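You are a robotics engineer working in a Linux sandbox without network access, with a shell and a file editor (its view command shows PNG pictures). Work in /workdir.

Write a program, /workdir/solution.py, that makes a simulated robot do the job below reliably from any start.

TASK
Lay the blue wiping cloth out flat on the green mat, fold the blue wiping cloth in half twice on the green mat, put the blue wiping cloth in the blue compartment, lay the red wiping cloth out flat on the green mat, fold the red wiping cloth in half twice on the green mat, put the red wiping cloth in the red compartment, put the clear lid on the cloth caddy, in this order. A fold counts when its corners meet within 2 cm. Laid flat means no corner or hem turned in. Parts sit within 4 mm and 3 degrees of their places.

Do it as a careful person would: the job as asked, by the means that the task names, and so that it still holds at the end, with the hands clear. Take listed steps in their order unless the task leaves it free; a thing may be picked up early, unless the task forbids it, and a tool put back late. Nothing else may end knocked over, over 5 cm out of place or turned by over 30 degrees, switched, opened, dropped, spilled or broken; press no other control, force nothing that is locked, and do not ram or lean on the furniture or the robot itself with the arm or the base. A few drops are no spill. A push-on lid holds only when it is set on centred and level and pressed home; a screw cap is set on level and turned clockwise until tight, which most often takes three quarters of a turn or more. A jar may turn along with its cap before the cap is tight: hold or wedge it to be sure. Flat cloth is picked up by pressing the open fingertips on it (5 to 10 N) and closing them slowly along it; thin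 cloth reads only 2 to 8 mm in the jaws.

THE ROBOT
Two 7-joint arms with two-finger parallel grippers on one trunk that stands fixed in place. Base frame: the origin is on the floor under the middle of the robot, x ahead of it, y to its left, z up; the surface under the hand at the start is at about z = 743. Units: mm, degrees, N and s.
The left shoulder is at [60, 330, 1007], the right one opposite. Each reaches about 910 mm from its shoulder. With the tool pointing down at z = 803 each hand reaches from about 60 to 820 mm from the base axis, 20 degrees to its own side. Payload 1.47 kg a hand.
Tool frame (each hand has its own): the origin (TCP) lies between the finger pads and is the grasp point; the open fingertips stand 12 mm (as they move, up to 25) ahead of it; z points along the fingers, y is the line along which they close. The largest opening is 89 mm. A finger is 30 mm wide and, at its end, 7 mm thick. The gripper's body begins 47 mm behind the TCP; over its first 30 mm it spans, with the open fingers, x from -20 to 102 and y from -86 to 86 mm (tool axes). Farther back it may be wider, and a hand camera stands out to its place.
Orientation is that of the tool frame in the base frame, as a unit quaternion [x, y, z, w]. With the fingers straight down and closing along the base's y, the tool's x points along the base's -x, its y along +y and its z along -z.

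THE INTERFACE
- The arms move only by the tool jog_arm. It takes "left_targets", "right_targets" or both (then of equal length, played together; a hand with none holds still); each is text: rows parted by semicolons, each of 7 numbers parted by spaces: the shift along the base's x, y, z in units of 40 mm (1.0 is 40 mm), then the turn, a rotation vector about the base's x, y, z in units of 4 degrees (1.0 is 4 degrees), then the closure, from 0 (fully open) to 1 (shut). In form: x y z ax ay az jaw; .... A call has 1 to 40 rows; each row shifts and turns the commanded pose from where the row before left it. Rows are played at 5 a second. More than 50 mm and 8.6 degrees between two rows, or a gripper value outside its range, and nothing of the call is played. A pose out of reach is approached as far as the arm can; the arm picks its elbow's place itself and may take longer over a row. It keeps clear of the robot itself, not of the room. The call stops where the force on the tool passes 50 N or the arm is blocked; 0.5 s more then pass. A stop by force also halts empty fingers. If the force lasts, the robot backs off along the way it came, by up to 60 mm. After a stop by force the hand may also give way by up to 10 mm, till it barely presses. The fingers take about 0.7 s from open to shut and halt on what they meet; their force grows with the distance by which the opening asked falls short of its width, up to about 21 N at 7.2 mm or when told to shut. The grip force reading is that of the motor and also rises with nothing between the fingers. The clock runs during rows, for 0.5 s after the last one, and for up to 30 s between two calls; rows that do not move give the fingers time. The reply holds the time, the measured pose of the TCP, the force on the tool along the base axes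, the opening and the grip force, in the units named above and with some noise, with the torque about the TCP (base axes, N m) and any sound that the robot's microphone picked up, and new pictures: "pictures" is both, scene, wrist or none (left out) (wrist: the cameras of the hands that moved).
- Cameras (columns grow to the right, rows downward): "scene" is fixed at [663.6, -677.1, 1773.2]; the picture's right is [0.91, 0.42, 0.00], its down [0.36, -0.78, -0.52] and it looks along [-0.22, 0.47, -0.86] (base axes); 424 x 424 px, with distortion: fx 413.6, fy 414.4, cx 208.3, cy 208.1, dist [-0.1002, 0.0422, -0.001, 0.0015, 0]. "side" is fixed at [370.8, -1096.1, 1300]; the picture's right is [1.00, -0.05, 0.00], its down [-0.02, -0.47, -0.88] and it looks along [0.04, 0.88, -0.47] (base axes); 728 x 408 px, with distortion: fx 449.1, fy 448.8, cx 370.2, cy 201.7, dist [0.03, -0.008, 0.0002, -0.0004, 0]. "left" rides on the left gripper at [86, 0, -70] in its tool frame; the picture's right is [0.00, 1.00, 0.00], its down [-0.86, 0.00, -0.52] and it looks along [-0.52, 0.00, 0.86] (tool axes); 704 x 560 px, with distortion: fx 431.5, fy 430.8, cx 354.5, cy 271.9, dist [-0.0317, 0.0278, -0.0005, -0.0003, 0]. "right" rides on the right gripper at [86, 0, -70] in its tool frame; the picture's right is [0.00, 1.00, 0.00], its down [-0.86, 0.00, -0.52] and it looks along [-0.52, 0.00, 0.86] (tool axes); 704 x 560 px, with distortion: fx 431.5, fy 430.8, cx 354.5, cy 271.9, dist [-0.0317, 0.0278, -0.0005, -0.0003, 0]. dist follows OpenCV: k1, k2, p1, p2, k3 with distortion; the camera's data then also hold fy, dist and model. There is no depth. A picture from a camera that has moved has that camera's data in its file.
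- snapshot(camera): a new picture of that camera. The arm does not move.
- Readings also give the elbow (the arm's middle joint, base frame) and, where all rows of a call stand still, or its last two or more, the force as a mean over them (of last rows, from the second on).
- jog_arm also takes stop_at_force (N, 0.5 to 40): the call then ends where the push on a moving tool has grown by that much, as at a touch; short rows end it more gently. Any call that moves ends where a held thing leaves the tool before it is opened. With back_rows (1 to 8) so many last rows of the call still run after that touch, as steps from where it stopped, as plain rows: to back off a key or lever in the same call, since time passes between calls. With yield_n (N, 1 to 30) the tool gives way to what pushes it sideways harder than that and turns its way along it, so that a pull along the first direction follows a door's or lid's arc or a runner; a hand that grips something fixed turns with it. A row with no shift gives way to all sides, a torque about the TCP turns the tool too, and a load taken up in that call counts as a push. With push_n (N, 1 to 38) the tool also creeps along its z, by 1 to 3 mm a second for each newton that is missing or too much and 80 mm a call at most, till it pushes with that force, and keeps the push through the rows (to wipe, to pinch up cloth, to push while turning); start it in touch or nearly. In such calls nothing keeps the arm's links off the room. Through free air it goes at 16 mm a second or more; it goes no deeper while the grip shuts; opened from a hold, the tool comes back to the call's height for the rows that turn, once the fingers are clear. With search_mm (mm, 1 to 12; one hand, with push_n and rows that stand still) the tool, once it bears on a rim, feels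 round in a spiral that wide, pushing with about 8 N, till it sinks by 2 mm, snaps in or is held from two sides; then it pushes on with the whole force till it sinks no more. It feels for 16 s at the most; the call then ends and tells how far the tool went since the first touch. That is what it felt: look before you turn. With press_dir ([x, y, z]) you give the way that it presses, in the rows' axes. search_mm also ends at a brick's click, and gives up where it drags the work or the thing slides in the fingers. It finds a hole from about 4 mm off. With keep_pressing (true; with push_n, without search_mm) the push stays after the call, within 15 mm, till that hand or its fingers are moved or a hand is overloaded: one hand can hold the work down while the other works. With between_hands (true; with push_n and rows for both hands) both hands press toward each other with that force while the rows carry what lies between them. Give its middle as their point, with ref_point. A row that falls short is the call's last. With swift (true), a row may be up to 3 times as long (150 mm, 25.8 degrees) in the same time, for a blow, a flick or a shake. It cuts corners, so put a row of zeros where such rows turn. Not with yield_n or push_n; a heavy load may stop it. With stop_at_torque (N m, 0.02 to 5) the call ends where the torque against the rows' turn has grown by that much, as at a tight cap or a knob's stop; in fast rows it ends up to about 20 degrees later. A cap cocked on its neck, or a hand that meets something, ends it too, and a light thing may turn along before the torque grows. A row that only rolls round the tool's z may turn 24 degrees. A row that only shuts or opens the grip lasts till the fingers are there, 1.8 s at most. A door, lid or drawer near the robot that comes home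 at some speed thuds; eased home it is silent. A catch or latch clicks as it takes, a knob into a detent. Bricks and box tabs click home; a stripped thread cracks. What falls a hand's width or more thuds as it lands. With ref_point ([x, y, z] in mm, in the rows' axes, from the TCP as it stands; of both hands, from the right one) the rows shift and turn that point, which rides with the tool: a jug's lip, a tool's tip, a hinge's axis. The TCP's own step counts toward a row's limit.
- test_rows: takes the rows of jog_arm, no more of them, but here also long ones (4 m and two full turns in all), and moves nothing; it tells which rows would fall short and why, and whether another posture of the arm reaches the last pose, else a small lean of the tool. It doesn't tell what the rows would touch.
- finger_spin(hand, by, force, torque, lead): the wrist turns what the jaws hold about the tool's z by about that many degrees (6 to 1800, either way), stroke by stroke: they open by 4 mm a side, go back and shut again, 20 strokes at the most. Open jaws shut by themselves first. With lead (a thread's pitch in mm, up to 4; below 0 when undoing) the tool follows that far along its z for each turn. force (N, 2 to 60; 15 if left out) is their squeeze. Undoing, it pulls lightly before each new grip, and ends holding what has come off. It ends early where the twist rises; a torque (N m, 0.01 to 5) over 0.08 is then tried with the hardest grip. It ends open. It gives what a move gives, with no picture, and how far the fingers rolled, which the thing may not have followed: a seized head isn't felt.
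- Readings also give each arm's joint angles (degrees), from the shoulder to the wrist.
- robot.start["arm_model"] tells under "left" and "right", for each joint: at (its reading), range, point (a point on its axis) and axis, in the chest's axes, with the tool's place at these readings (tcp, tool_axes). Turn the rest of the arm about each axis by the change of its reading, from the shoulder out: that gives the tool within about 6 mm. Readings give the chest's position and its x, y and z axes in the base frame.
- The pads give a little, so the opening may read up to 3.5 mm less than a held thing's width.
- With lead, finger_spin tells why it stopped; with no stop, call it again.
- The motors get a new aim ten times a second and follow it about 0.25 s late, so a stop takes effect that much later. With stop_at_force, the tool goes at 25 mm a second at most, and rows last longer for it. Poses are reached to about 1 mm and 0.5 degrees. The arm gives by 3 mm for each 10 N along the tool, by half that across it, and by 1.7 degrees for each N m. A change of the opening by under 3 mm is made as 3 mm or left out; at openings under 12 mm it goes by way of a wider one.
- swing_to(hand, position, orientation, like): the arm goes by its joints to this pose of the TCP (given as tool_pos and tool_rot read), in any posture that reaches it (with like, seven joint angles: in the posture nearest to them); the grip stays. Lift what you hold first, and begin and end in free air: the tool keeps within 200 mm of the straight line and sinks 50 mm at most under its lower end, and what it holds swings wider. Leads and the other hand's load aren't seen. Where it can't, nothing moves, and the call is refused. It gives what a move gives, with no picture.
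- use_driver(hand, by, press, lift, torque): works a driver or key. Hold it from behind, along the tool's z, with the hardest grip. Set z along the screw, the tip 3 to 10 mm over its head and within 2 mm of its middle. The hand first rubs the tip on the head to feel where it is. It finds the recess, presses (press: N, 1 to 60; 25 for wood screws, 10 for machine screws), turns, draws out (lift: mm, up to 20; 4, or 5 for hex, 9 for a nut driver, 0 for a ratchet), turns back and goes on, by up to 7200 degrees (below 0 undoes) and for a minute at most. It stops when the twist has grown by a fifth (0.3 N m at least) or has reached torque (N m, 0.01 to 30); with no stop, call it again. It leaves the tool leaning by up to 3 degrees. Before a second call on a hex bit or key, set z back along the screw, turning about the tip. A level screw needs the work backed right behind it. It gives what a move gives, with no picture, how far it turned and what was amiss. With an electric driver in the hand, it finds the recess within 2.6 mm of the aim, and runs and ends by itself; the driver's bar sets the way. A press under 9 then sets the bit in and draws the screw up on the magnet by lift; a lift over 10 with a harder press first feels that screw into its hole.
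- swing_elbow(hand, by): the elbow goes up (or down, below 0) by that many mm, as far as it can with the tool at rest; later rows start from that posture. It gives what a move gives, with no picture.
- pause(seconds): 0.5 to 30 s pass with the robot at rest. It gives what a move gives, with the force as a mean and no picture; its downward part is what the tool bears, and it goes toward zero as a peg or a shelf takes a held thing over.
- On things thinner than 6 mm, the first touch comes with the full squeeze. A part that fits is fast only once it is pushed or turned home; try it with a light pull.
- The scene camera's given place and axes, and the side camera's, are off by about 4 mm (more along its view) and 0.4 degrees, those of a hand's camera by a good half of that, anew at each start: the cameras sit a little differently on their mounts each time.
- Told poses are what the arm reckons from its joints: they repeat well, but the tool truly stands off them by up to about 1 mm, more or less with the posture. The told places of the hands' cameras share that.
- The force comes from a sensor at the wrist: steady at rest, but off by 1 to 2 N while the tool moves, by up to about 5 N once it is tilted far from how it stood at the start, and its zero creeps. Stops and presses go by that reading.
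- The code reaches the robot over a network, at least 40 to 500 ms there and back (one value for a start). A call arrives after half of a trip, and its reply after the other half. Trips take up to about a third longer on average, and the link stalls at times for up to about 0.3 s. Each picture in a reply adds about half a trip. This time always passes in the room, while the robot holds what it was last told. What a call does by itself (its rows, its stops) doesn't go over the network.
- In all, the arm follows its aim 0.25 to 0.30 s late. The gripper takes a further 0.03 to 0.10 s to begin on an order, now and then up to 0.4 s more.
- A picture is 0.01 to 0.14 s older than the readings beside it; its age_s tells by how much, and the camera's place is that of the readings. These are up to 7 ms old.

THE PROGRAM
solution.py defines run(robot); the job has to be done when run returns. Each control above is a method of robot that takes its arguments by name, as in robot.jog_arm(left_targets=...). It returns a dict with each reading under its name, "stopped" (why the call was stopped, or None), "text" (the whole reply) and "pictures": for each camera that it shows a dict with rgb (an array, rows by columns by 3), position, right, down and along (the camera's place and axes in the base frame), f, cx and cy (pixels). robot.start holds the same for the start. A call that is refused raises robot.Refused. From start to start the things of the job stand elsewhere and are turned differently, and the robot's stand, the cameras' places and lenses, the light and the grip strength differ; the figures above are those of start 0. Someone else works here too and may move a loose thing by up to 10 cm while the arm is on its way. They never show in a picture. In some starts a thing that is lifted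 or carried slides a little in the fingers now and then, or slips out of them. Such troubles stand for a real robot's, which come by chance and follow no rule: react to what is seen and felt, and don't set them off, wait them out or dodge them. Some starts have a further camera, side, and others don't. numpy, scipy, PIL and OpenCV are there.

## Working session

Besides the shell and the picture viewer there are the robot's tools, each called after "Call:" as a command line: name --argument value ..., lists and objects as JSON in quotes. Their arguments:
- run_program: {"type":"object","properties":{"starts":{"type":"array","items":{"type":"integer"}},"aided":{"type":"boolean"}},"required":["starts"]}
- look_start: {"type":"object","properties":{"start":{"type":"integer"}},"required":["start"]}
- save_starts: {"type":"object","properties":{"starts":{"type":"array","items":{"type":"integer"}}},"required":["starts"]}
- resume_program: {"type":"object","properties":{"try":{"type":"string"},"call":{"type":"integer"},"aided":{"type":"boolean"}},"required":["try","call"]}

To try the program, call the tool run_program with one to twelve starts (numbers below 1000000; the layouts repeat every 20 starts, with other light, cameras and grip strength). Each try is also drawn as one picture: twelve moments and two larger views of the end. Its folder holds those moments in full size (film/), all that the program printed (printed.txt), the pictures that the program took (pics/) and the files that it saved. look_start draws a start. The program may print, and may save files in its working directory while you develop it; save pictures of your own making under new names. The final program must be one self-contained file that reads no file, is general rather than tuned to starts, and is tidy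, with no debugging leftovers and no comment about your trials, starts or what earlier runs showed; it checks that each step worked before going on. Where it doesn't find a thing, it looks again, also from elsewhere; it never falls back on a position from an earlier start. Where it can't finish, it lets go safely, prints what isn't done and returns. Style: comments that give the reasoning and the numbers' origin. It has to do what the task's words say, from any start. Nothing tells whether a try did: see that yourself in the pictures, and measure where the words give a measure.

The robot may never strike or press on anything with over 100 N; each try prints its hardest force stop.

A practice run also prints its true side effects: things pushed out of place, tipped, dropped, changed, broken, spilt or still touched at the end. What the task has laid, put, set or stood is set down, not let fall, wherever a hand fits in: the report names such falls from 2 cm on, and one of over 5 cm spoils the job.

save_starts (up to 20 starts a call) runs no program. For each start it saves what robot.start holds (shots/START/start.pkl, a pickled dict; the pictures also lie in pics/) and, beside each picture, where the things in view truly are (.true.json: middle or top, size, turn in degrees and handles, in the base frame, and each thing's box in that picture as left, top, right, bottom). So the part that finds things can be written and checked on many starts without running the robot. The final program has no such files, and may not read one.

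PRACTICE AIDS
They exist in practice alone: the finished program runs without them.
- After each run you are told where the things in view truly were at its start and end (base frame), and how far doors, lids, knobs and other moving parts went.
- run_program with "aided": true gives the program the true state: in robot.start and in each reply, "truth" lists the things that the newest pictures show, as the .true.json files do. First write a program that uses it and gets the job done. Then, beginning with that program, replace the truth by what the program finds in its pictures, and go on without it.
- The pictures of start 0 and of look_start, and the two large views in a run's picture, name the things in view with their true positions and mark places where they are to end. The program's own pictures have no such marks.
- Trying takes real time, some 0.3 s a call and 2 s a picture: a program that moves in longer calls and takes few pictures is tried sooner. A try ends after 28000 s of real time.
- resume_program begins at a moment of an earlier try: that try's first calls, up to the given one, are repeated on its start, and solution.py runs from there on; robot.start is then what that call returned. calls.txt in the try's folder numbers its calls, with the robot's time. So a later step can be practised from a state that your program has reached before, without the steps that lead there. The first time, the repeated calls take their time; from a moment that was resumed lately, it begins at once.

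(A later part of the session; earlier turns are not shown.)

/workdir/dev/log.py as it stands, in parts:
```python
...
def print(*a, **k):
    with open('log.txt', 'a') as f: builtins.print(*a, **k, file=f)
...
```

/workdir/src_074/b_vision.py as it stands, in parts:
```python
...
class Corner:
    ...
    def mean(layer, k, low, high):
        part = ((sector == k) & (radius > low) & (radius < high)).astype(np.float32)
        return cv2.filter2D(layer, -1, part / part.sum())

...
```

View /workdir/t.png

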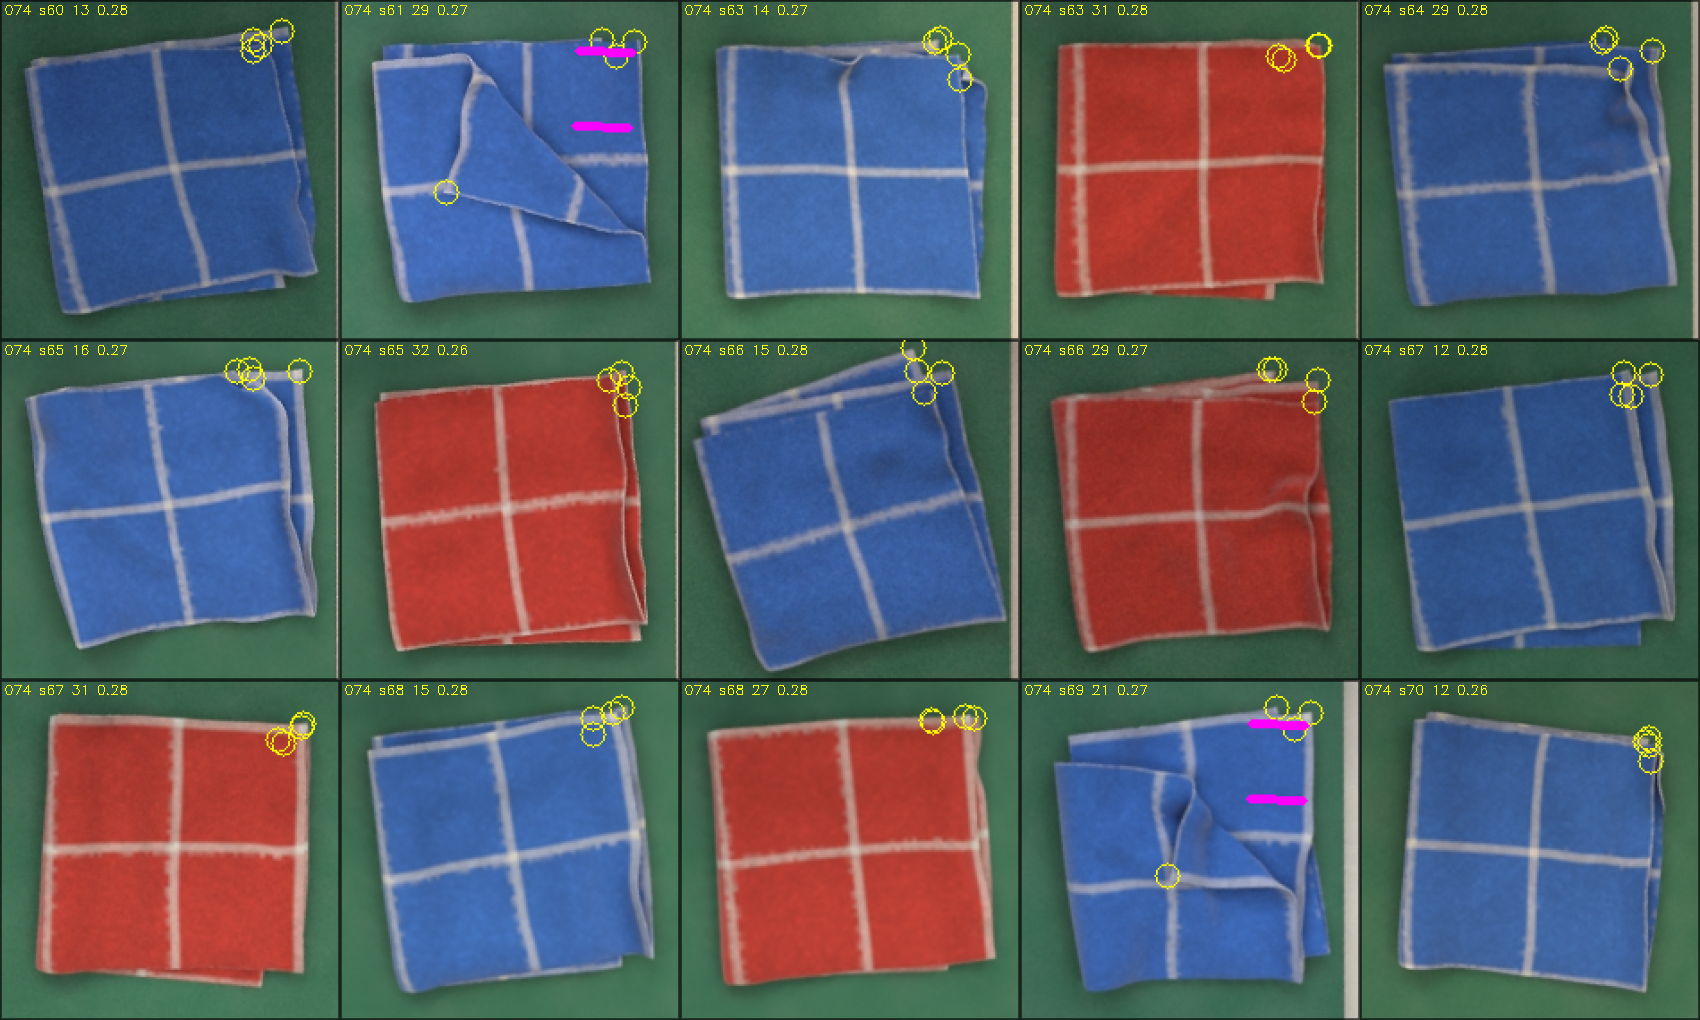

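```bash
cd /workdir; cat > /tmp/ph.py <<'E'
import glob,re,sys,numpy as np
i=lambda v:' '.join('%3.0f'%x for x in v)
def ks(l):
    m=re.findall(r'(?<![(\w,])(-?\d+),(-?\d+),(-?\d+)(?=\s)',l); return np.array(m[-4:],float) if len(m)>=4 else None
for f in sorted(glob.glob('runs/%s*/log.txt'%sys.argv[1])):
    L=open(f).read().split('\n')
    for n,l in enumerate(L):
        if '>> fold_second' not in l: continue
        b=ks(l); o=np.argsort(-b[:,1]); B=o[:2]; T=sorted(o[2:],key=lambda j:b[j,2])
        out=f[9:-8]+' '
        for m in L[n+1:n+22]:
            if m.startswith('R f2'): out+=' '+m[5:22]; break
            if 'FellShort' in m: out+=' SHORT'
            if 'Trouble' in m: out+=' TROUBLE'; break
            if m.strip().startswith('scoop ['): out+=' w'+m[m.rindex('['):]
            w=re.match(r'\s*\d+s\s+(scoop|turn_over|drop_end|iron)',m)
            if w:
                a=ks(m); out+='\n    %-9s Bmv %s | lo-B %s | up-B %s  %s'%(w[1],i((a-b)[B].mean(0)[:2]),i(a[T[0]]-a[B].mean(0)),i(a[T[1]]-a[B].mean(0)),' '.join(re.findall(r'[lr]\(.*?\)w[\d.]+',m)))
        print(out)
E
python3 /tmp/ph.py 074; grep -h -B1 -A0 "^SHORT" runs/074*/log.txt | grep SHORT | cut -c1-330
```

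```text
start60  w[4.0, 9.7]
    scoop     Bmv   3   4 | lo-B  12 -240  -0 | up-B   4 -236   8  l(498,-53,14)w4.0 r(399,-54,14)w9.7
    turn_over Bmv  -2   2 | lo-B   9 -52  10 | up-B   2 -38  12  l(491,145,14)w4.0 r(392,140,14)w9.4
    drop_end  Bmv  -2   4 | lo-B   4 -44   7 | up-B  -4 -12  29  
    iron      Bmv  -6   1 | lo-B   0   4   4 | up-B  -8  16  10   over=10 rows=5 22
start61  TROUBLE
start61  w[3.8, 2.6]
    scoop     Bmv   4  -4 | lo-B   8 -262  -2 | up-B  -6 -225  12  l(502,-52,12)w3.8 r(402,-54,12)w2.6
    turn_over Bmv   4  -3 | lo-B  64 -107  12 | up-B  -6 -34  12  l(502,142,12)w3.8 r(403,137,13)w2.6
    drop_end  Bmv   0  -4 | lo-B  70 -104  12 | up-B  -4   4  16  
    iron      Bmv  -0  -4 | lo-B  80 -91   9 | up-B  -4  14  10   over=10 rows=5 13
start63  w[3.9, 6.2]
    scoop     Bmv  -8  -2 | lo-B   8 -225   5 | up-B  24 -224  21  l(397,-138,12)w3.9 r(494,-141,14)w6.2 SHORT SHORT
    turn_over Bmv -11  -6 | lo-B  16 -28   4 | up-B  32 -28  20  l(401,52,14)w3.9 r(500,51,13)w6.2
    drop_end  Bmv -12  -6 | lo-B  12 -26  12 | up-B  26   6   4  
    iron      Bmv -20 -10 | lo-B   8  12   2 | up-B  22  12   4   over=10 rows=5 26
start63  w[3.1, 3.9]
    scoop     Bmv   2  -1 | lo-B   9 -240   2 | up-B  12 -230  30  l(403,-144,11)w3.1 r(500,-143,14)w3.9 SHORT SHORT
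    turn_over Bmv   3  -4 | lo-B   0 -33   8 | up-B   3 -21  33  l(395,59,15)w3.1 r(492,59,13)w3.5
    drop_end  Bmv   4  -6 | lo-B  -6  16  11 | up-B  -1  18   1  
    iron      Bmv   4  -9 | lo-B  -7  20   4 | up-B  -7  22   0   over=18 rows=2 24
start64  w[3.1, 3.9]
    scoop     Bmv  -1   1 | lo-B  12 -240  -2 | up-B   6 -229  18  l(514,44,12)w3.1 r(414,44,14)w3.9
    turn_over Bmv  -1   2 | lo-B  16 -42   6 | up-B   8 -24  18  l(517,253,13)w3.1 r(417,246,17)w3.9
    drop_end  Bmv  -4   2 | lo-B  16 -31  13 | up-B   6  -5  18  
    iron      Bmv  -8  -2 | lo-B  16   9  22 | up-B   6  27  13   over=18 rows=2 32
start65  w[3.3, 4.8]
    scoop     Bmv   3  -4 | lo-B   3 -224  14 | up-B  -2 -224  16  l(398,-142,13)w3.3 r(498,-144,13)w4.8 SHORT SHORT
    turn_over Bmv  -2 -16 | lo-B  10 -10  14 | up-B   4 -10  17  l(400,59,14)w3.3 r(502,61,13)w3.6
    drop_end  Bmv  -2 -16 | lo-B   8   6   7 | up-B   2  30   8  
    iron      Bmv  -2 -18 | lo-B   4   6   7 | up-B   0  32   7   over=18 rows=5 36
start65  w[4.5, 4.8]
    scoop     Bmv   4   0 | lo-B  -5 -232  12 | up-B -11 -232  19  l(398,-141,14)w4.5 r(495,-146,13)w4.8
    turn_over Bmv   4   0 | lo-B  -4 -38  12 | up-B -10 -34  18  l(398,53,15)w4.5 r(496,56,11)w3.6
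    drop_end  Bmv   2   2 | lo-B  -6 -20  17 | up-B -12 -12  16  
    iron      Bmv   3   2 | lo-B  -9 -10  14 | up-B -13  -3  12   over=10 rows=5 22
start66  w[3.4, 7.2]
    scoop     Bmv -17  -6 | lo-B  10 -228  13 | up-B  18 -228   8  l(402,-98,14)w3.4 r(507,-96,13)w7.2
    turn_over Bmv -22 -16 | lo-B  18 -12  10 | up-B  26 -16   6  l(404,108,14)w3.4 r(509,112,9)w7.6
    drop_end  Bmv -22 -14 | lo-B  12   1  20 | up-B  24 -10  20  
    iron      Bmv -22 -18 | lo-B   8  15  15 | up-B  18   5  19   over=18 rows=5 32
start66  w[6.1, 4.6]
    scoop     Bmv  -4  -1 | lo-B   8 -228  21 | up-B  16 -229  19  l(403,-99,14)w6.1 r(506,-98,16)w4.6
    turn_over Bmv  -6 -12 | lo-B  12 -10  18 | up-B  20 -12  18  l(406,103,13)w5.7 r(508,106,11)w4.2
    drop_end  Bmv  -6  -8 | lo-B   8  16  -1 | up-B  20   8  23  
    iron      Bmv  -8 -12 | lo-B   6  26  -1 | up-B  18  24   6   over=18 rows=2 31
start67  w[4.7, 3.6]
    scoop     Bmv   6  -7 | lo-B   0 -223   8 | up-B  -3 -223  18  l(500,-54,11)w4.7 r(402,-55,15)w3.6
    turn_over Bmv   5 -10 | lo-B  -5 -27   7 | up-B  -9 -21  16  l(493,140,12)w4.7 r(397,139,14)w3.2
    drop_end  Bmv   2  -8 | lo-B  -8 -10  18 | up-B -12  12  12  
    iron      Bmv   0 -10 | lo-B -12  -2  12 | up-B -12  14  10   over=10 rows=2 22
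start67  w[4.3, 3.2]
    scoop     Bmv   4  -0 | lo-B  -3 -228   6 | up-B  -5 -226  16  l(497,-52,12)w4.3 r(398,-51,14)w3.2
    turn_over Bmv   6  -4 | lo-B  -6 -30   8 | up-B  -8 -19  17  l(496,151,12)w4.3 r(397,148,13)w3.2
    drop_end  Bmv   6   2 | lo-B  -9   1  18 | up-B -10   0  16  
    iron      Bmv   6   0 | lo-B  -8  12  10 | up-B -10  12   8   over=18 rows=5 19
start68  w[4.8, 4.4]
    scoop     Bmv   4   1 | lo-B  -6 -228  11 | up-B  -8 -228  19  l(492,-5,15)w4.8 r(392,0,15)w4.4
    turn_over Bmv   1  -7 | lo-B   0 -30  12 | up-B  -3 -26  20  l(495,194,14)w4.4 r(394,192,15)w4.4
    drop_end  Bmv   0  -8 | lo-B   2 -32  20 | up-B  -4 -17  24  
    iron      Bmv   0  -8 | lo-B  -8  11   6 | up-B -10  16   6   over=10 rows=2 23
start68  w[8.3, 4.8]
    scoop     Bmv   3   4 | lo-B  -5 -236   6 | up-B   5 -236   8  l(497,-5,12)w8.3 r(396,-5,13)w4.8
    turn_over Bmv   2  -4 | lo-B  -2 -24   7 | up-B   8 -22   9  l(498,201,12)w8.3 r(397,200,14)w4.8
    drop_end  Bmv   1  -2 | lo-B   0 -34  15 | up-B   7 -26  16  
    iron      Bmv  -2  -6 | lo-B  -2  18   6 | up-B  -2  24   6   over=18 rows=5 25
start69  w[2.6, 4.5]
    scoop     Bmv  -3   0 | lo-B  29 -270   0 | up-B  -6 -230   7  l(402,-98,13)w2.6 r(502,-97,14)w4.5 SHORT SHORT
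    turn_over Bmv  -6   8 | lo-B  92 -106  33 | up-B  -0 -40   8  l(405,99,15)w2.6 r(505,98,10)w4.5
    drop_end  Bmv  -8   7 | lo-B  74 -90  38 | up-B  -2 -36  24  
    iron      Bmv -11   4 | lo-B  88 -66  24 | up-B  -3  14   2   over=10 rows=2 12
start70  w[5.3, 7.9]
    scoop     Bmv  -7  -2 | lo-B  12 -228   6 | up-B  16 -228  18  l(496,-50,10)w5.3 r(399,-50,14)w7.9
    turn_over Bmv  -2   6 | lo-B   2 -43   8 | up-B   8 -35  20  l(491,142,10)w4.8 r(394,142,13)w3.3
    drop_end  Bmv  -2  11 | lo-B   2  -6  17 | up-B  12  -2  17  
    iron      Bmv  -2  10 | lo-B   3   1  15 | up-B  12   2  17   over=10 rows=2 21
start71  TROUBLE
SHORT {'left': ([401, 53, 757, -1, -17, 35, 0], [399, -67, 825, 0, -17, 26, 0], [-118, -9, 174, 140, 55, 1, -175]), 'right': ([501, 51, 755, -181, -17, -35, 0], [497, -61, 830, -181, -17, -29, 0], [8, 58, 53, 68, -44, 108, 63])} [[111, 246, 1288], [316, -252, 1137]]
SHORT {'left': ([396, 60, 758, -1, -20, 35, 0], [401, -64, 830, 1, -19, 27, 0], [-116, -9, 174, 141, 57, -3, -174]), 'right': ([493, 59, 755, -181, -17, -35, 0], [497, -59, 834, -179, -17, -29, 0], [13, 52, 42, 69, -37, 104, 59])} [[107, 247, 1289], [302, -238, 1154]]
SHORT {'left': ([400, 60, 757, 1, -17, 35, 0], [400, -63, 831, 1, -17, 27, 0], [-117, -8, 174, 141, 56, 0, -174]), 'right': ([502, 61, 755, -179, -17, -35, 0], [500, -57, 834, -179, -17, -29, 0], [14, 53, 42, 67, -36, 105, 58])} [[107, 251, 1290], [303, -235, 1151]]
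SHORT {'right': ([349, 19, 998, -150, 31, 0, 89], [360, -86, 993, -144, 31, 0, 89], [131, 98, -134, 150, 82, 100, -52])} [[127, 352, 1296], [-105, -82, 1004]]
SHORT {'right': ([349, 19, 998, -150, 31, 0, 89], [360, -87, 994, -144, 31, 0, 89], [131, 98, -134, 150, 82, 100, -52])} [[127, 352, 1296], [-105, -82, 1004]]
SHORT {'left': ([365, -108, 759, 176, 0, 0, 36], [403, -26, 904, 140, 13, 0, 36], [22, -2, 25, 130, -1, 40, 8])} [[87, 296, 1301], [229, -246, 1237]]
SHORT {'left': ([365, -108, 759, 176, 0, 0, 36], [403, -26, 904, 140, 13, 0, 36], [22, -2, 25, 130, -1, 40, 8])} [[87, 296, 1301], [229, -246, 1237]]
SHORT {'left': ([365, -108, 759, 176, 0, 0, 36], [365, -95, 845, 176, 0, 0, 36], [28, 19, 29, 112, -12, 52, 59])} [[170, 244, 1270], [228, -246, 1237]]
SHORT {'left': ([405, 99, 758, -1, -20, 35, 0], [403, -29, 827, 0, -19, 25, 0], [-114, -5, 168, 145, 54, -2, -175]), 'right': ([505, 97, 753, -181, -17, -35, 0], [503, -17, 830, -179, -17, -29, 0], [24, 60, 37, 52, -35, 110, 56])} [[101, 263, 1294], [299, -191, 1117]]
SHORT {'left': ([370, -61, 759, 185, 0, 0, 36], [382, 12, 897, 150, 11, 0, 36], [-107, 9, 154, 137, -10, 41, 23])} [[83, 335, 1304], [224, -210, 1225]]
SHORT {'left': ([370, -61, 759, 185, 0, 0, 36], [382, 12, 897, 150, 11, 0, 36], [-107, 9, 154, 137, -10, 41, 23])} [[83, 335, 1304], [224, -210, 1225]]
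SHORT {'left': ([370, -61, 759, 185, 0, 0, 36], [370, -51, 844, 185, 0, 0, 36], [21, 13, 31, 121, -9, 49, 62])} [[152, 266, 1283], [224, -210, 1225]]
```

```bash
cd /workdir; wc -l src/*.py; cat src/d_job.py
```

```text
  353 src/a_motion.py
  389 src/b_vision.py
  242 src/c_cloth.py
  697 src/d_job.py
 1681 total


# ---------------------------------------------------------------- the job

LOOK_YAW = {"left": 90.0, "right": -150.0}
V = dict(over=14.0, anchor=24, rows=5, sdeep=62, srows=9, inset=22)
FAR = -0.012             # a hanging cloth ends in a corner: each mm from the hold lessens a bend's doubt
OPEN = 0.72 * SEEN ** 2  # ridges and a pleat cover up a quarter at most; more is a flap
MEET = 20.0              # the task's measure for a fold's corners
PATIENCE = 1500.0        # seconds after which no new step on a cloth is begun


class Job:
    def __init__(self, robot):
        self.robot = robot
        self.arms = Arms(robot)
        self.hands = Handling(self.arms)
        self.mat = None
        self.places = {}
        self.begin_cloth()

    def begin_cloth(self):
        self.hint = (np.zeros(2), 0.0)  # a place, and the doubt that each mm away from it adds to a corner
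        self.tried = []                 # corners where a pinch has failed since the cloth last moved
        self.hem = (np.zeros(2), 0)     # the hem that was laid last, and how many times running
        self.misses = 0                 # lays running that have left a flap
        self.near_misses = 0            # lays that have left it open, but not quite flat
        self.smoothed = []              # corners that have been ironed since the last lay
        self.refolds = 0                # packets that have been opened again

    # ---- looking

    def aside(self, hand):
        """Where a hand waits outside the other's view of the mat."""
        return pose((self.mat[0] - 80, self.mat[1] + (420 if hand == "left" else -380)), 900, self.arms.pose[hand][3], 40.0)

    def make_room(self, hand):
        """Send the other hand aside if it is not there yet."""
        goal = self.aside(OTHER[hand])
        if length((goal - self.arms.pose[OTHER[hand]])[:3]) > 20:
            self.arms.travel({OTHER[hand]: goal})

    def look(self, hand, xy, height=420.0, alone=False, yaw=None):
        """A top view round xy. The other hand steps aside unless this one moves `alone`."""
        goals = {hand: look_pose(xy, height, LOOK_YAW[hand] if yaw is None else yaw)}
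        if not alone:
            goals[OTHER[hand]] = self.aside(OTHER[hand])
        self.arms.travel(goals)
        return TopView(self.arms.picture(hand), xy)

    def mat_from(self, hand, yaw):
        view = self.look(hand, self.mat, yaw=yaw)
        return view.patches(colour_mask(view.rgb, "green"), 15000)[0]

    def find_mat(self):
        guess = np.array([480.0, 0.0])
        views = [TopView(shot, guess, (400, 500)) for shot in self.robot.start["pictures"].values()]
        seen = [p for v in views for p in v.patches(colour_mask(v.rgb, "green"), 15000)]
        self.mat = max(seen, key=lambda p: p.area).centre if seen else guess
        for _ in range(3):
            first, guess = self.mat_from("right", -85.0), self.mat
            self.mat, _, self.mat_size = first.box()
            if length(self.mat - guess) < 40:
                break
        # A camera's error on its mount turns with the hand: looks from two sides tell it from the mat's place.
        mats = first, self.mat_from("right", -205.0), self.mat_from("left", 100.0)
        axes = [np.array([m.view.shot["right"], m.view.shot["down"]])[:, :2].T for m in mats]
        error = np.linalg.solve(axes[0] - axes[1], mats[0].box()[0] - mats[1].box()[0])
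        self.mat = self.mat - axes[0] @ error
        self.arms.camera_error = {"right": error, "left": np.linalg.solve(axes[2], mats[2].box()[0] - self.mat)}
        print("mats", [(m.box()[0].round(1), m.box()[2].round(1)) for m in mats])
        # The cloth is worked on a little toward the robot, where both hands reach all of it.
        self.middle = self.mat + [-12.0, np.clip(-0.1 * self.mat[1], -8, 8)]
        self.caddy = self.mat + [0, -300]

    def cloth_in(self, view, colour):
        """The cloth on the table; the caddy's floors and things beyond the table have its colour too."""
        found = [p for p in view.cloths(colour) if p.area > 6000 and p.centre[1] > self.mat[1] - 200
                 and p.centre[0] > self.mat[0] - 260 and length(p.centre - self.mat) < 560]
        return min(found, key=lambda p: length(p.centre - self.mat), default=None)

    def find_cloth(self, colour, height=420.0):
        """Look where the cloth was last seen or laid, then all over the table; None if it is not there."""
        search = self.mat + np.array([(0, 300), (0, 0), (200, 300), (0, 480), (220, 0)])
        for place in [self.places.get(colour, search[0]), *search]:
            for _ in range(3):
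                hand = "left" if place[1] > self.mat[1] + 120 else "right"
                cloth = self.cloth_in(self.look(hand, place, height), colour)
                if cloth is None:
                    break
                off, place = length(cloth.centre - place), cloth.centre
                self.places[colour] = place
                if cloth.whole and off < 150 or off < 30:
                    break
            if cloth is not None:
                return cloth
        return None

    def held_cloth(self, colour, hand, xy):
        cloth = self.cloth_in(self.look(hand, xy, 380.0, alone=True), colour)
        if cloth is None:
            raise Trouble("the %s cloth is not where it was laid" % colour)
        return cloth

    # ---- laying flat

    def floor(self, xy):
        return MAT_Z if (abs(xy - self.mat) < self.mat_size / 2 + 15).all() else TABLE_Z

    def failures_at(self, corner):
        return sum(length(corner.place - place) < 45 for place in self.tried)

    def corner_hold(self, hand, cloth, corner, edge):
        """Place and yaw for a pinch at a corner, its ridge along the edge that leaves by `edge`.

        28 mm in from that edge the outer fingertip just stands on the hem; each failure sends the
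        next pinch farther in. As in a pair of hands, the left hand has its camera over the edge,
        the right one away from it.
        """
        inward = across(edge) * np.sign(across(edge) @ corner.inward)
        deeper = 12 * min(self.failures_at(corner), 2)
        spot = cloth.foothold(corner.place + (20 + deeper) * edge + (28 + deeper) * inward, edge, 36.0)
        return spot, yaw_along(hand, OUTWARD[hand] * edge)

    def next_hold(self, hand, cloth, released):
        """The best corner for this hand while the other one holds on, and its spot, yaw and pitch; or None."""
        arms, options = self.arms, []
        held = arms.pose[OTHER[hand]][:2]
        for corner in cloth.corners():
            toward, away = unit(held - corner.place), length(held - corner.place)
            # Where no corner is plain to see, the farthest bend is the likeliest one.
            doubt = corner.doubt + FAR * (400 if corner.doubt < 2.2 else away) + self.failures_at(corner) / 2
            for edge, pitch in product((corner.ahead, corner.behind), (0.0, 20.0) if hand == "left" else (0.0,)):
                spot, yaw = self.corner_hold(hand, cloth, corner, edge)
                fresh = all(length(spot - place) > 70 for place in released)
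                if fresh and away > 130 and arms.reaches(hand, spot) and all(
                        arms.gap({hand: pose(spot, MAT_Z + up, yaw, 36.0, pitch)}) > 8 for up in (0, 35, 70, 100)):
                    options.append((doubt - edge @ toward + abs(yaw - PAIR_YAW[hand]) / 180 + pitch / 100,
                                    corner, (spot, yaw, pitch)))
        return min(options, key=lambda o: o[0])[1:] if options else None

    def measure_drop(self, colour, spot):
        """How far the cloth hangs from the left hand, seen from the side by the right one."""
        arms, side_look = self.arms, pose(spot - [45, 250], MAT_Z + 160, -100.0, 89.0, 85.0)
        arms.move({"right": [changed(side_look, pitch=50.0), side_look]})
        self.hands.check_holds(["left"])
        drop = hanging_length(arms.picture("right"), arms.tip("left"), colour, self.mat)
        if drop is None:
            # A short one ends above the background that it can be told from.
            arms.shift(["left"], (0, 0, -105), hold=1)
            drop = hanging_length(arms.picture("right"), arms.tip("left"), colour, self.mat)
        return drop or 130.0

    def first_hold(self, cloth):
        """Pinch a heap at its best corner with the left hand; returns the doubt about that corner."""
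        corners = [c for c in cloth.corners() if self.arms.reaches("left", c.place + 35 * c.inward)]
        if not corners:
            raise Trouble("no corner of the cloth is within reach")
        corner = min(corners, key=lambda c: c.doubt + self.failures_at(c) + self.hint[1] * length(c.place - self.hint[0]))
        self.make_room("left")
        edge = max((corner.ahead, corner.behind), key=lambda e: abs(e[1]))
        spot = self.corner_hold("left", cloth, corner, edge)[0]
        press = 8.0 if self.failures_at(corner) else 4.0
        self.tried.append(corner.place)
        self.hands.pinch({"left": (spot, yaw_for("left", edge, 90.0), 0.0)}, press=press, floor=self.floor(spot))
        self.hands.check_holds(["left"])
        return corner.doubt

    def trail(self, colour):
        """Lift what the left hand holds and draw it out long over the mat; returns how far it hung."""
        arms = self.arms
        self.places[colour], self.tried = self.middle, []
        hang = pose(self.mat + [0, 40], MAT_Z + 375, PAIR_YAW["left"])
        arms.move({"left": [changed(arms.pose["left"], z=MAT_Z + 200), hang]})
        if arms.wound_up("left"):
            arms.unwind("left")
            arms.move({"left": hang}, hold=5)
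        drop = self.measure_drop(colour, hang[:2])
        way, lane = ramp(drop, 18), self.mat + [-90, -160]
        # The hand leans ahead, which takes its camera out of the other hand's way.
        arms.move({"left": pose(lane, MAT_Z + way[0][1] + CLEAR, PAIR_YAW["left"], 0.0, 25.0),
                   "right": pose(lane - [0, 330], MAT_Z + 240, -120.0, 89.0, LOOK_PITCH)}, hold=2)
        self.hands.lay(["left"], (0, 1), way, land=4.0, step=34.0)
        self.hint = (arms.pose["left"][:2].copy(), FAR)
        self.places[colour] = self.hint[0] - [0, drop / 2]
        return drop

    def lay_pair(self, way, points, span, yaws=None, **landing):
        """Lay a cloth from both hands so that it would lie in the middle of the mat."""
        # The way begins no nearer than 185 mm, where the hands would meet the arms' feet.
        start = max(self.middle[0] + (80 - points[-1][0]) * way, 185.0)
        self.tried, self.smoothed = [], []
        self.hands.carry_pair(np.array([start, self.middle[1]]), MAT_Z + points[0][1] + CLEAR, span, yaws)
        self.hands.lay(HANDS, (way, 0), points, **landing)
        self.hint = (np.array([self.arms.pose["left"][0], self.middle[1]]), 0.0)

    def unfurl(self, colour, cloth):
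        """Open a heap so that a hem lies free.

        Drawn out by one corner, it ends in the opposite one. Laid down from these two it is
        a triangle, whose tip is a third corner; from that and its neighbour it falls open.
        """
        arms, hands = self.arms, self.hands
        doubts = {"left": self.first_hold(cloth)}
        # From a corner it hangs by 280 mm or more; else the next lift goes by the tip that trails now.
        if self.trail(colour) < 268:
            return hands.let_go(["left"])
        free, released = "right", []
        cloth = self.held_cloth(colour, free, arms.pose["left"][:2] - [0, 230])
        for _ in range(4):
            corner = self.take_corner(free, colour, cloth, released)
            if corner is None:
                break
            # The hold that has been on longer counts as the worse one, and so does a double one.
            doubts[OTHER[free]] += 4.0
            doubts[free] = corner.doubt
            left, right = arms.pose["left"][:2], arms.pose["right"][:2]
            span = hands.stretch(315.0)
            # Pinches at the ends of an edge are 200 to 240 mm apart, those across the cloth more.
            # From an edge it has to trail on the side that it lies on now, or the held hem turns over.
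            way = 1 if span > 262 or across(left - right) @ (cloth.centre - right) > 0 else -1
            print("span %.0f" % span, way)
            if span < 140:
                raise Trouble("the hands hold the cloth too near together")
            self.lay_pair(way, ramp(172, 24) if span > 245 else ramp(SIDE - 45, 16), span, PAIR_YAW, land=4.0, step=34.0)
            self.places[colour] = self.middle
            free = max(HANDS, key=lambda h: doubts[h] + 5.0 * (arms.width(h) >= DOUBLE))
            released = [arms.pose[free][:2]]
            hands.let_go([free])
            arms.raise_elbows([OTHER[free]])
            cloth = self.held_cloth(colour, free, self.middle + [-20 * way, 40 * OUTWARD[free]])
            print("     area %.2f" % (cloth.area / SEEN ** 2), free)
            if span < 262 and cloth.area > 0.66 * SEEN ** 2:
                break
        hands.let_go([h for h in HANDS if arms.pose[h][6] == 0])

    def take_corner(self, hand, colour, cloth, released):
        """Pinch one layer at the best free corner, which is returned; a miss or a double pinch is tried anew."""
        arms, press = self.arms, 4.0
        for tries in range(3):
            found = self.next_hold(hand, cloth, released)
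            if found is None:
                break
            corner, hold = found
            self.tried.append(corner.place)
            self.hands.pinch({hand: hold}, press=press, floor=self.floor(hold[0]))
            if arms.width(hand) < HELD:
                press = 8.0
            elif arms.width(hand) < DOUBLE or tries:
                return corner
            else:
                # The pinch has raised the upper layer from the lower one, which a lighter one leaves lying.
                press = 2.5
                arms.move({hand: changed(arms.pose[hand], (*(-20 * corner.inward), -8))})
                self.hands.let_go([hand])
            cloth = self.held_cloth(colour, hand, hold[0] + 0.2 * (hold[0] - arms.pose[OTHER[hand]][:2]))
        return None

    def hem_holds(self, cloth, ways, inset):
        """The best two pinches `inset` from a hem's ends, and the side (1 far, -1 near) that it has to go to."""
        arms, options = self.arms, []
        for doubt, first, last in cloth.hems():
            edge = unit(last - first)
            spots = [cloth.foothold(end + inset[0] * s * edge + inset[1] * across(edge), edge, 36.0, 40)
                     for end, s in ((first, 1), (last, -1))]
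            # What one lay by a hem has not mended, a second one by the same hem seldom does.
            repeats = self.hem[1] * (length((first + last) / 2 - self.hem[0]) < 90)
            # The cloth has to trail on the side that it lies on now, or the held hem turns over.
< truncated lines 275-416 >
...({"right": (back, yaw_along("right", line), 0.0)}, across(line), V["sdeep"], 4, V["srows"])
        if self.arms.width("right") < 3.0:
            self.hands.let_go(["right"])
            raise Trouble("the fingers hold only a part of the packet")
        return length((ends[0] + ends[1]) / 2 - back) - V["sdeep"] + 5

    def is_strip(self, cloth):
        if not (cloth.whole and self.on_mat(cloth) and abs(cloth.box()[1][1]) < 0.3
                and (abs(cloth.box()[2] - [SEEN / 2, SEEN]) < 16).all()):
            return False
        ends = cloth.square()
        for corner, others in ((0, [1, 3]), (3, [2, 0])):
            ways = np.array([unit(ends[corner] - other) for other in ends[others]])
            if layers_apart(cloth.view, ends[corner] - 48 * ways.sum(0), ways, cv2.dilate(cloth.mask, disc(5))) > MEET - 3:
                return False
        return True

    def corners_meet(self, gap):
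        """The measure errs by 4 mm, and each refolding adds creases: a packet gets more benefit of the doubt each time."""
        print('     gap %.0f' % gap)
        return gap < MEET + 2 + 4 * self.refolds

    def is_packet(self, cloth):
        centre, axis, size = cloth.box()
        return (cloth.whole and self.on_mat(cloth) and abs(axis[1]) < 0.5 and (abs(size - SEEN / 2) < 22).all()
                and self.corners_meet(packet_gap(cloth.view, centre, across(axis), cv2.dilate(cloth.mask, disc(5)))))

    # ---- stowing

    def find_compartment(self, colour):
        """A compartment's coloured floor, with any cloth on it, seen from straight above."""
        side = np.array([-90.0 if colour == "blue" else 90.0, 0.0])
        for shift, height in (((0, 0), 330), ((0, 0), 480), ((0, -120), 480)):
            place = self.caddy[:2] + side + shift
            for _ in range(3):
                view = self.look("right", place, height)
                floors = [p for p in view.patches(colour_mask(view.rgb, colour), 22000)
                          if p.area < 60000 and length(p.centre - place) < 200]
                if not floors:
                    break
                centre = floors[0].box()[0]
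                if height == 330 and length(centre - place) < 25:
                    self.caddy = centre - side
                    return floors[0]
                place, height = centre, 330
        raise Trouble("the %s compartment is not in view" % colour)

    def carry_in(self, packet, floor):
        """Take the packet by its last fold and draw it over the rim into the compartment."""
        arms, hands, tail = self.arms, self.hands, self.take_packet(packet)
        centre, axis, _ = floor.box()
        inward = -across(axis)
        wall, end = centre - 88 * inward, tail + 26
        way = [pose(wall + u * inward, MAT_Z + z, yaw_along("right", axis)) for u, z in
               ((-55, tail + 35), (0, tail + 12), (0.4 * tail, 46 + 0.35 * tail), (0.8 * tail, 60),
                (end - 10, 42), (end, 24), (end, 11))]
        arms.move({"right": [changed(arms.pose["right"], z=way[0][2]), way[0]]}, 30.0, hold=1)
        hands.check_holds(["right"])
        arms.move({"right": way[1:]}, 16.0)
        arms.move({"right": [changed(way[-1], (*(u * inward), up), opening=20.0)
                             for u, up in ((1, 0), (3, 1), (12, 6), (14, 30), (10, 110))]})

    def is_stowed(self, floor):
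        """The packet lies on the compartment's floor, and its corners still meet."""
        centre, axis, size = floor.box()
        print('     floor', size.round())
        # The floor is 170 mm wide; cloth that leans halfway up a wall adds 12 mm to that.
        return size.max() < 182 and self.corners_meet(
            packet_gap(floor.view, centre - 8 * across(axis), across(axis), cv2.erode(floor.mask, disc(11))))

    def take_back(self, colour, floor):
        """Draw a cloth out of its compartment, onto the mat. Its stripes tell it from the floor."""
        marks = np.argwhere((floor.view.stripes > 0.13) & (cv2.erode(floor.mask, disc(19)) > 0)) + floor.view.origin
        centre, axis, _ = floor.box()
        # A word is printed across the floor's middle, in letters up to 28 mm tall.
        if (abs((marks - centre) @ axis) > 24).sum() < 150:
            raise Lost("the %s cloth is nowhere to be seen" % colour)
        # Within 25 mm of the middle the open fingers are clear of the walls.
        spot = centre + np.clip(np.median(marks, 0) - centre, -25, 25)
        self.hands.pinch({"right": (spot, yaw_along("right", axis), 0.0)}, 44.0, 8.0, MAT_Z + 3)
        self.hands.check_holds(["right"])
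        self.arms.shift(["right"], z=MAT_Z + 330)
        self.places[colour] = self.middle
        self.set_down()

    def put_away(self, colour):
        """Each round looks at the cloth and takes the one step that its state calls for."""
        done, searches = 0, 0  # done: 1 or 2 folds, or 3 once it is carried to the caddy
        self.begin_cloth()
        while self.arms.reading["time_s"] < PATIENCE or done == 3:
            last, done = done, 0
            try:
                cloth = None if last == 3 else self.find_cloth(colour, 330.0 if last == 2 else 410.0)
                if cloth is None:
                    floor = self.find_compartment(colour)
                    if last >= 2 and self.is_stowed(floor):
                        return
                    self.refolds += 1
                    self.take_back(colour, floor)
                elif last == 2 and self.is_packet(cloth):
                    done = 2  # a scoop that fails leaves the packet as it is
                    self.carry_in(cloth, self.find_compartment(colour))
                    done = 3
                elif last == 1 and self.is_strip(cloth):
                    self.places[colour], done = self.fold_second(cloth), 2
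                elif self.is_flat(cloth):
                    self.places[colour], done = self.fold_first(cloth), 1
                else:
                    self.refolds += last == 2
                    self.flatten(colour, cloth, last)
            except Lost:
                searches += 1
                if searches == 3:
                    raise
            except Trouble:
                fail()
                self.recover()
        raise Trouble("the %s cloth is not folded and put away" % colour)

    # ---- the lid

    def locate(self, name, place, finder):
        """What `finder` tells of a rigid thing. Two looks from opposite sides cancel the camera's error."""
        self.make_room("right")
        for shift, height in (((0, 0), 350), ((0, 0), 480), ((130, -60), 480), ((-90, -60), 480), ((0, 120), 480)):
            finds, aim = [], place + shift
            for _ in range(5):
                # The first look is from the side that the wrist is turned to already.
                yaw = -270.0 if (self.arms.pose["right"][3] < -180) != bool(finds) else -90.0
                self.arms.travel({"right": look_pose(aim, height, yaw)})
                found = finder(self.arms.picture("right"), aim)
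                if found is None:
                    break
                centred = height == 350 and length(found[:2] - aim) < (18 if finds else 45)
                finds, aim, height = finds + [found] if centred else [], found[:2], 350
                if len(finds) == 2:
                    return np.mean(finds, 0)
        raise Trouble("the %s is not to be found" % name)

    def feel_down(self, p, lowest):
        """Go down from the pose p to the first touch; returns the fingertips' height there."""
        self.arms.travel({"right": p})
        if not self.arms.move({"right": changed(p, z=lowest)}, 5.0, stop_at_force=4.0):
            return lowest
        return self.arms.tip("right")[2] + tip_shortfall(p[6])

    def take_lid(self, lid, foot):
        """Grip the knob as deep as the lid allows; the lid's foot is no higher than `foot`."""
        arms = self.arms
        # The fingers close along the lid's length, so that its long ends cannot dip.
        above = pose(lid, foot + 46, lid[2] - 90, 60.0, lid[3])
        top = self.feel_down(above, TABLE_Z)
        # Shutting fingers grow longer, so the tips are set 2 mm over the lid as they will be then.
        arms.move({"right": [changed(above, z=top + 2), changed(above, z=top + 2, opening=0.0)]}, hold=3)
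        print('grip', top, arms.width('right'))
        if abs(arms.width("right") - KNOB) > 4:
            raise Trouble("the knob is not in the fingers")

    def set_lid(self, place, foot):
        """Carry the lid low to a place (x, y, turn) and set it down with its foot at that height."""
        arms = self.arms
        held = arms.pose["right"]
        # 16 mm over the rim leave room for a lid that sinks in the fingers.
        over = pose(place, max(RIM_Z + 28, held[2] + 20), place[2] - 90)
        arms.move({"right": [changed(held, z=over[2]), over]}, 30.0, hold=1)
        if abs(arms.width("right") - KNOB) > 4:
            raise Trouble("the lid has slipped")
        over = changed(over, (*(place[:2] - arms.tip("right")[:2]), 0))
        arms.move({"right": changed(over, z=foot + PLATE - 6)}, 3.0, stop_at_force=4.0)
        print('touch', (arms.tip('right') - [*place[:2], foot + PLATE + 2]).round(1))
        self.release_lid()

    def release_lid(self):
        p = changed(self.arms.pose["right"], z=self.arms.tip("right")[2], opening=60.0)
        self.arms.move({"right": [p, p, p, changed(p, (0, 0, 45))]})

    def jiggle_lid(self, caddy):
        """Push the knob 4 mm each way between loose fingers: the lip drops in as it passes its seat."""
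        for turn in (caddy[2], caddy[2] - 90):
            over = pose(caddy, RIM_Z + 50, turn - 90, 60.0)
            self.feel_down(over, RIM_Z + PLATE + 4)
            loose = changed(self.arms.pose["right"], opening=KNOB + 5)
            way = [changed(loose, (*(u * heading(turn)), 0)) for u in (0, 0, 6.5, 6.5, -6.5, -6.5, 0)]
            self.arms.move({"right": way + [changed(loose, opening=60.0), over]}, 4.5)

    def lid_is_home(self, caddy):
        """A lid that is not in its seat has its lip on the rim, 7 mm higher, at one of two opposite corners."""
        corner = 150 * heading(caddy[2]) + 60 * across(heading(caddy[2]))
        tops = [self.feel_down(pose(caddy[:2] + s * corner, RIM_Z + 18, caddy[2] - 90), RIM_Z - 3) for s in (1, -1)]
        self.arms.shift(["right"], z=TRAVEL_Z + 10)
        print('tops', tops)
        return all(abs(top - SEAT_Z - PLATE) < 3 for top in tops)

    def close_caddy(self):
        place, spare = self.caddy[:2] + [40, -240], None
        for _ in range(7):
            lid = self.locate("lid", place, lid_in)
            print('lid', lid.round(1), _thing(self.arms, 'clear lid'))
            try:
                if spare is not None and (abs(lid[:2] - self.caddy[:2]) < LID - 5).all():
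                    # It lies wrong on the caddy, or leans on it: back to the table, to begin anew.
                    self.take_lid(lid, RIM_Z)
                    self.set_lid(spare, TABLE_Z)
                else:
                    spare = lid if spare is None else spare
                    self.caddy = self.locate("caddy", self.caddy[:2], caddy_in)
                    self.take_lid(lid, TABLE_Z)
                    self.set_lid(self.caddy, SEAT_Z)
                    for _ in range(2):
                        if self.lid_is_home(self.caddy):
                            return
                        self.jiggle_lid(self.caddy)
                    if self.lid_is_home(self.caddy):
                        return
            except Trouble:
                fail()
                self.release_lid()
            place = self.arms.pose["right"][:2].copy()
        raise Trouble("the lid is not on the caddy")

    # ---- when a step fails

    def set_down(self):
        """Set down what the hands hold, over the mat, and open them."""
        arms = self.arms
        holding = [h for h in HANDS if arms.pose[h][6] == 0 and arms.width(h) >= HELD]
        for h in set(HANDS) - set(holding):
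            if arms.pose[h][2] < TRAVEL_Z - 15:
                self.hands.let_go([h])
            arms.travel({h: self.aside(h)})
        if holding:
            here = np.mean([arms.pose[h][:3] for h in holding], 0)
            # Going down on a slope draws the cloth out long instead of heaping it up.
            shift = self.middle - here[:2]
            shift += unit(shift) * np.clip(here[2] - MAT_Z + 70 - length(shift), 0, 120)
            arms.move({h: changed(arms.pose[h], (*shift, 0), z=MAT_Z + 14, roll=0.0) for h in holding}, 30.0)
            self.hands.let_go(holding)
            self.hint = (here[:2] + shift, FAR)

    def recover(self):
        """Get the hands free; where the way to the mat is barred, they go straight down and open."""
        arms = self.arms
        for step in (self.set_down, arms.raise_elbows, self.set_down, arms.part, self.set_down):
            try:
                step()
            except Trouble:
                fail()
                continue
            if step == self.set_down:
                return
        for h in HANDS:
            try:
                if arms.pose[h][6] == 0 and arms.width(h) >= HELD:
                    arms.move({h: changed(arms.pose[h], z=MAT_Z + 14)}, 20.0, stop_at_force=6.0)
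                self.hands.let_go([h])
            except Trouble:
                fail()


def hanging_length(shot, top, colour, mat):
    """How far a cloth hangs below the point `top` in a picture from the side, or None."""
    sideways = unit(np.cross([0, 0, 1], top - shot["position"]))
    down, aside = np.mgrid[0:top[2] - MAT_Z, -130:131].astype(float)
    points = top + aside[..., None] * sideways - down[..., None] * np.array([0, 0, 1.0])
    rgb = cv2.remap(shot["rgb"], project(shot, points).astype(np.float32), None, cv2.INTER_LINEAR)
    # Only the table round the mat counts as background: beyond it stand other coloured things.
    sight = points - shot["position"]
    behind = shot["position"] + sight * ((MAT_Z - shot["position"][2]) / np.minimum(sight[..., 2:], -1))
    clear = (behind[..., 0] > mat[0] - 225) & (np.linalg.norm(behind[..., :2] - mat, axis=-1) < 640)
    mask = cv2.morphologyEx((colour_mask(rgb, colour) & clear).astype(np.uint8), cv2.MORPH_OPEN, disc(3))
    count, _, stats, _ = cv2.connectedComponentsWithStats(cv2.morphologyEx(mask, cv2.MORPH_CLOSE, disc(11)))
    if count < 2:
        return None  # it ends above that background
    part = stats[1 + np.argmax(stats[1:, cv2.CC_STAT_AREA])]
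    return float(part[cv2.CC_STAT_TOP] + part[cv2.CC_STAT_HEIGHT]) + 4  # the pale hem goes unseen


def run(robot):
    job = Job(robot)
    try:
        job.find_mat()
        for colour in ("blue", "red"):
            job.put_away(colour)
        job.close_caddy()
    except Trouble as trouble:
        print("Not done:", trouble)
        job.recover()
    job.arms.travel({h: changed(job.aside(h), z=980.0) for h in HANDS})
```

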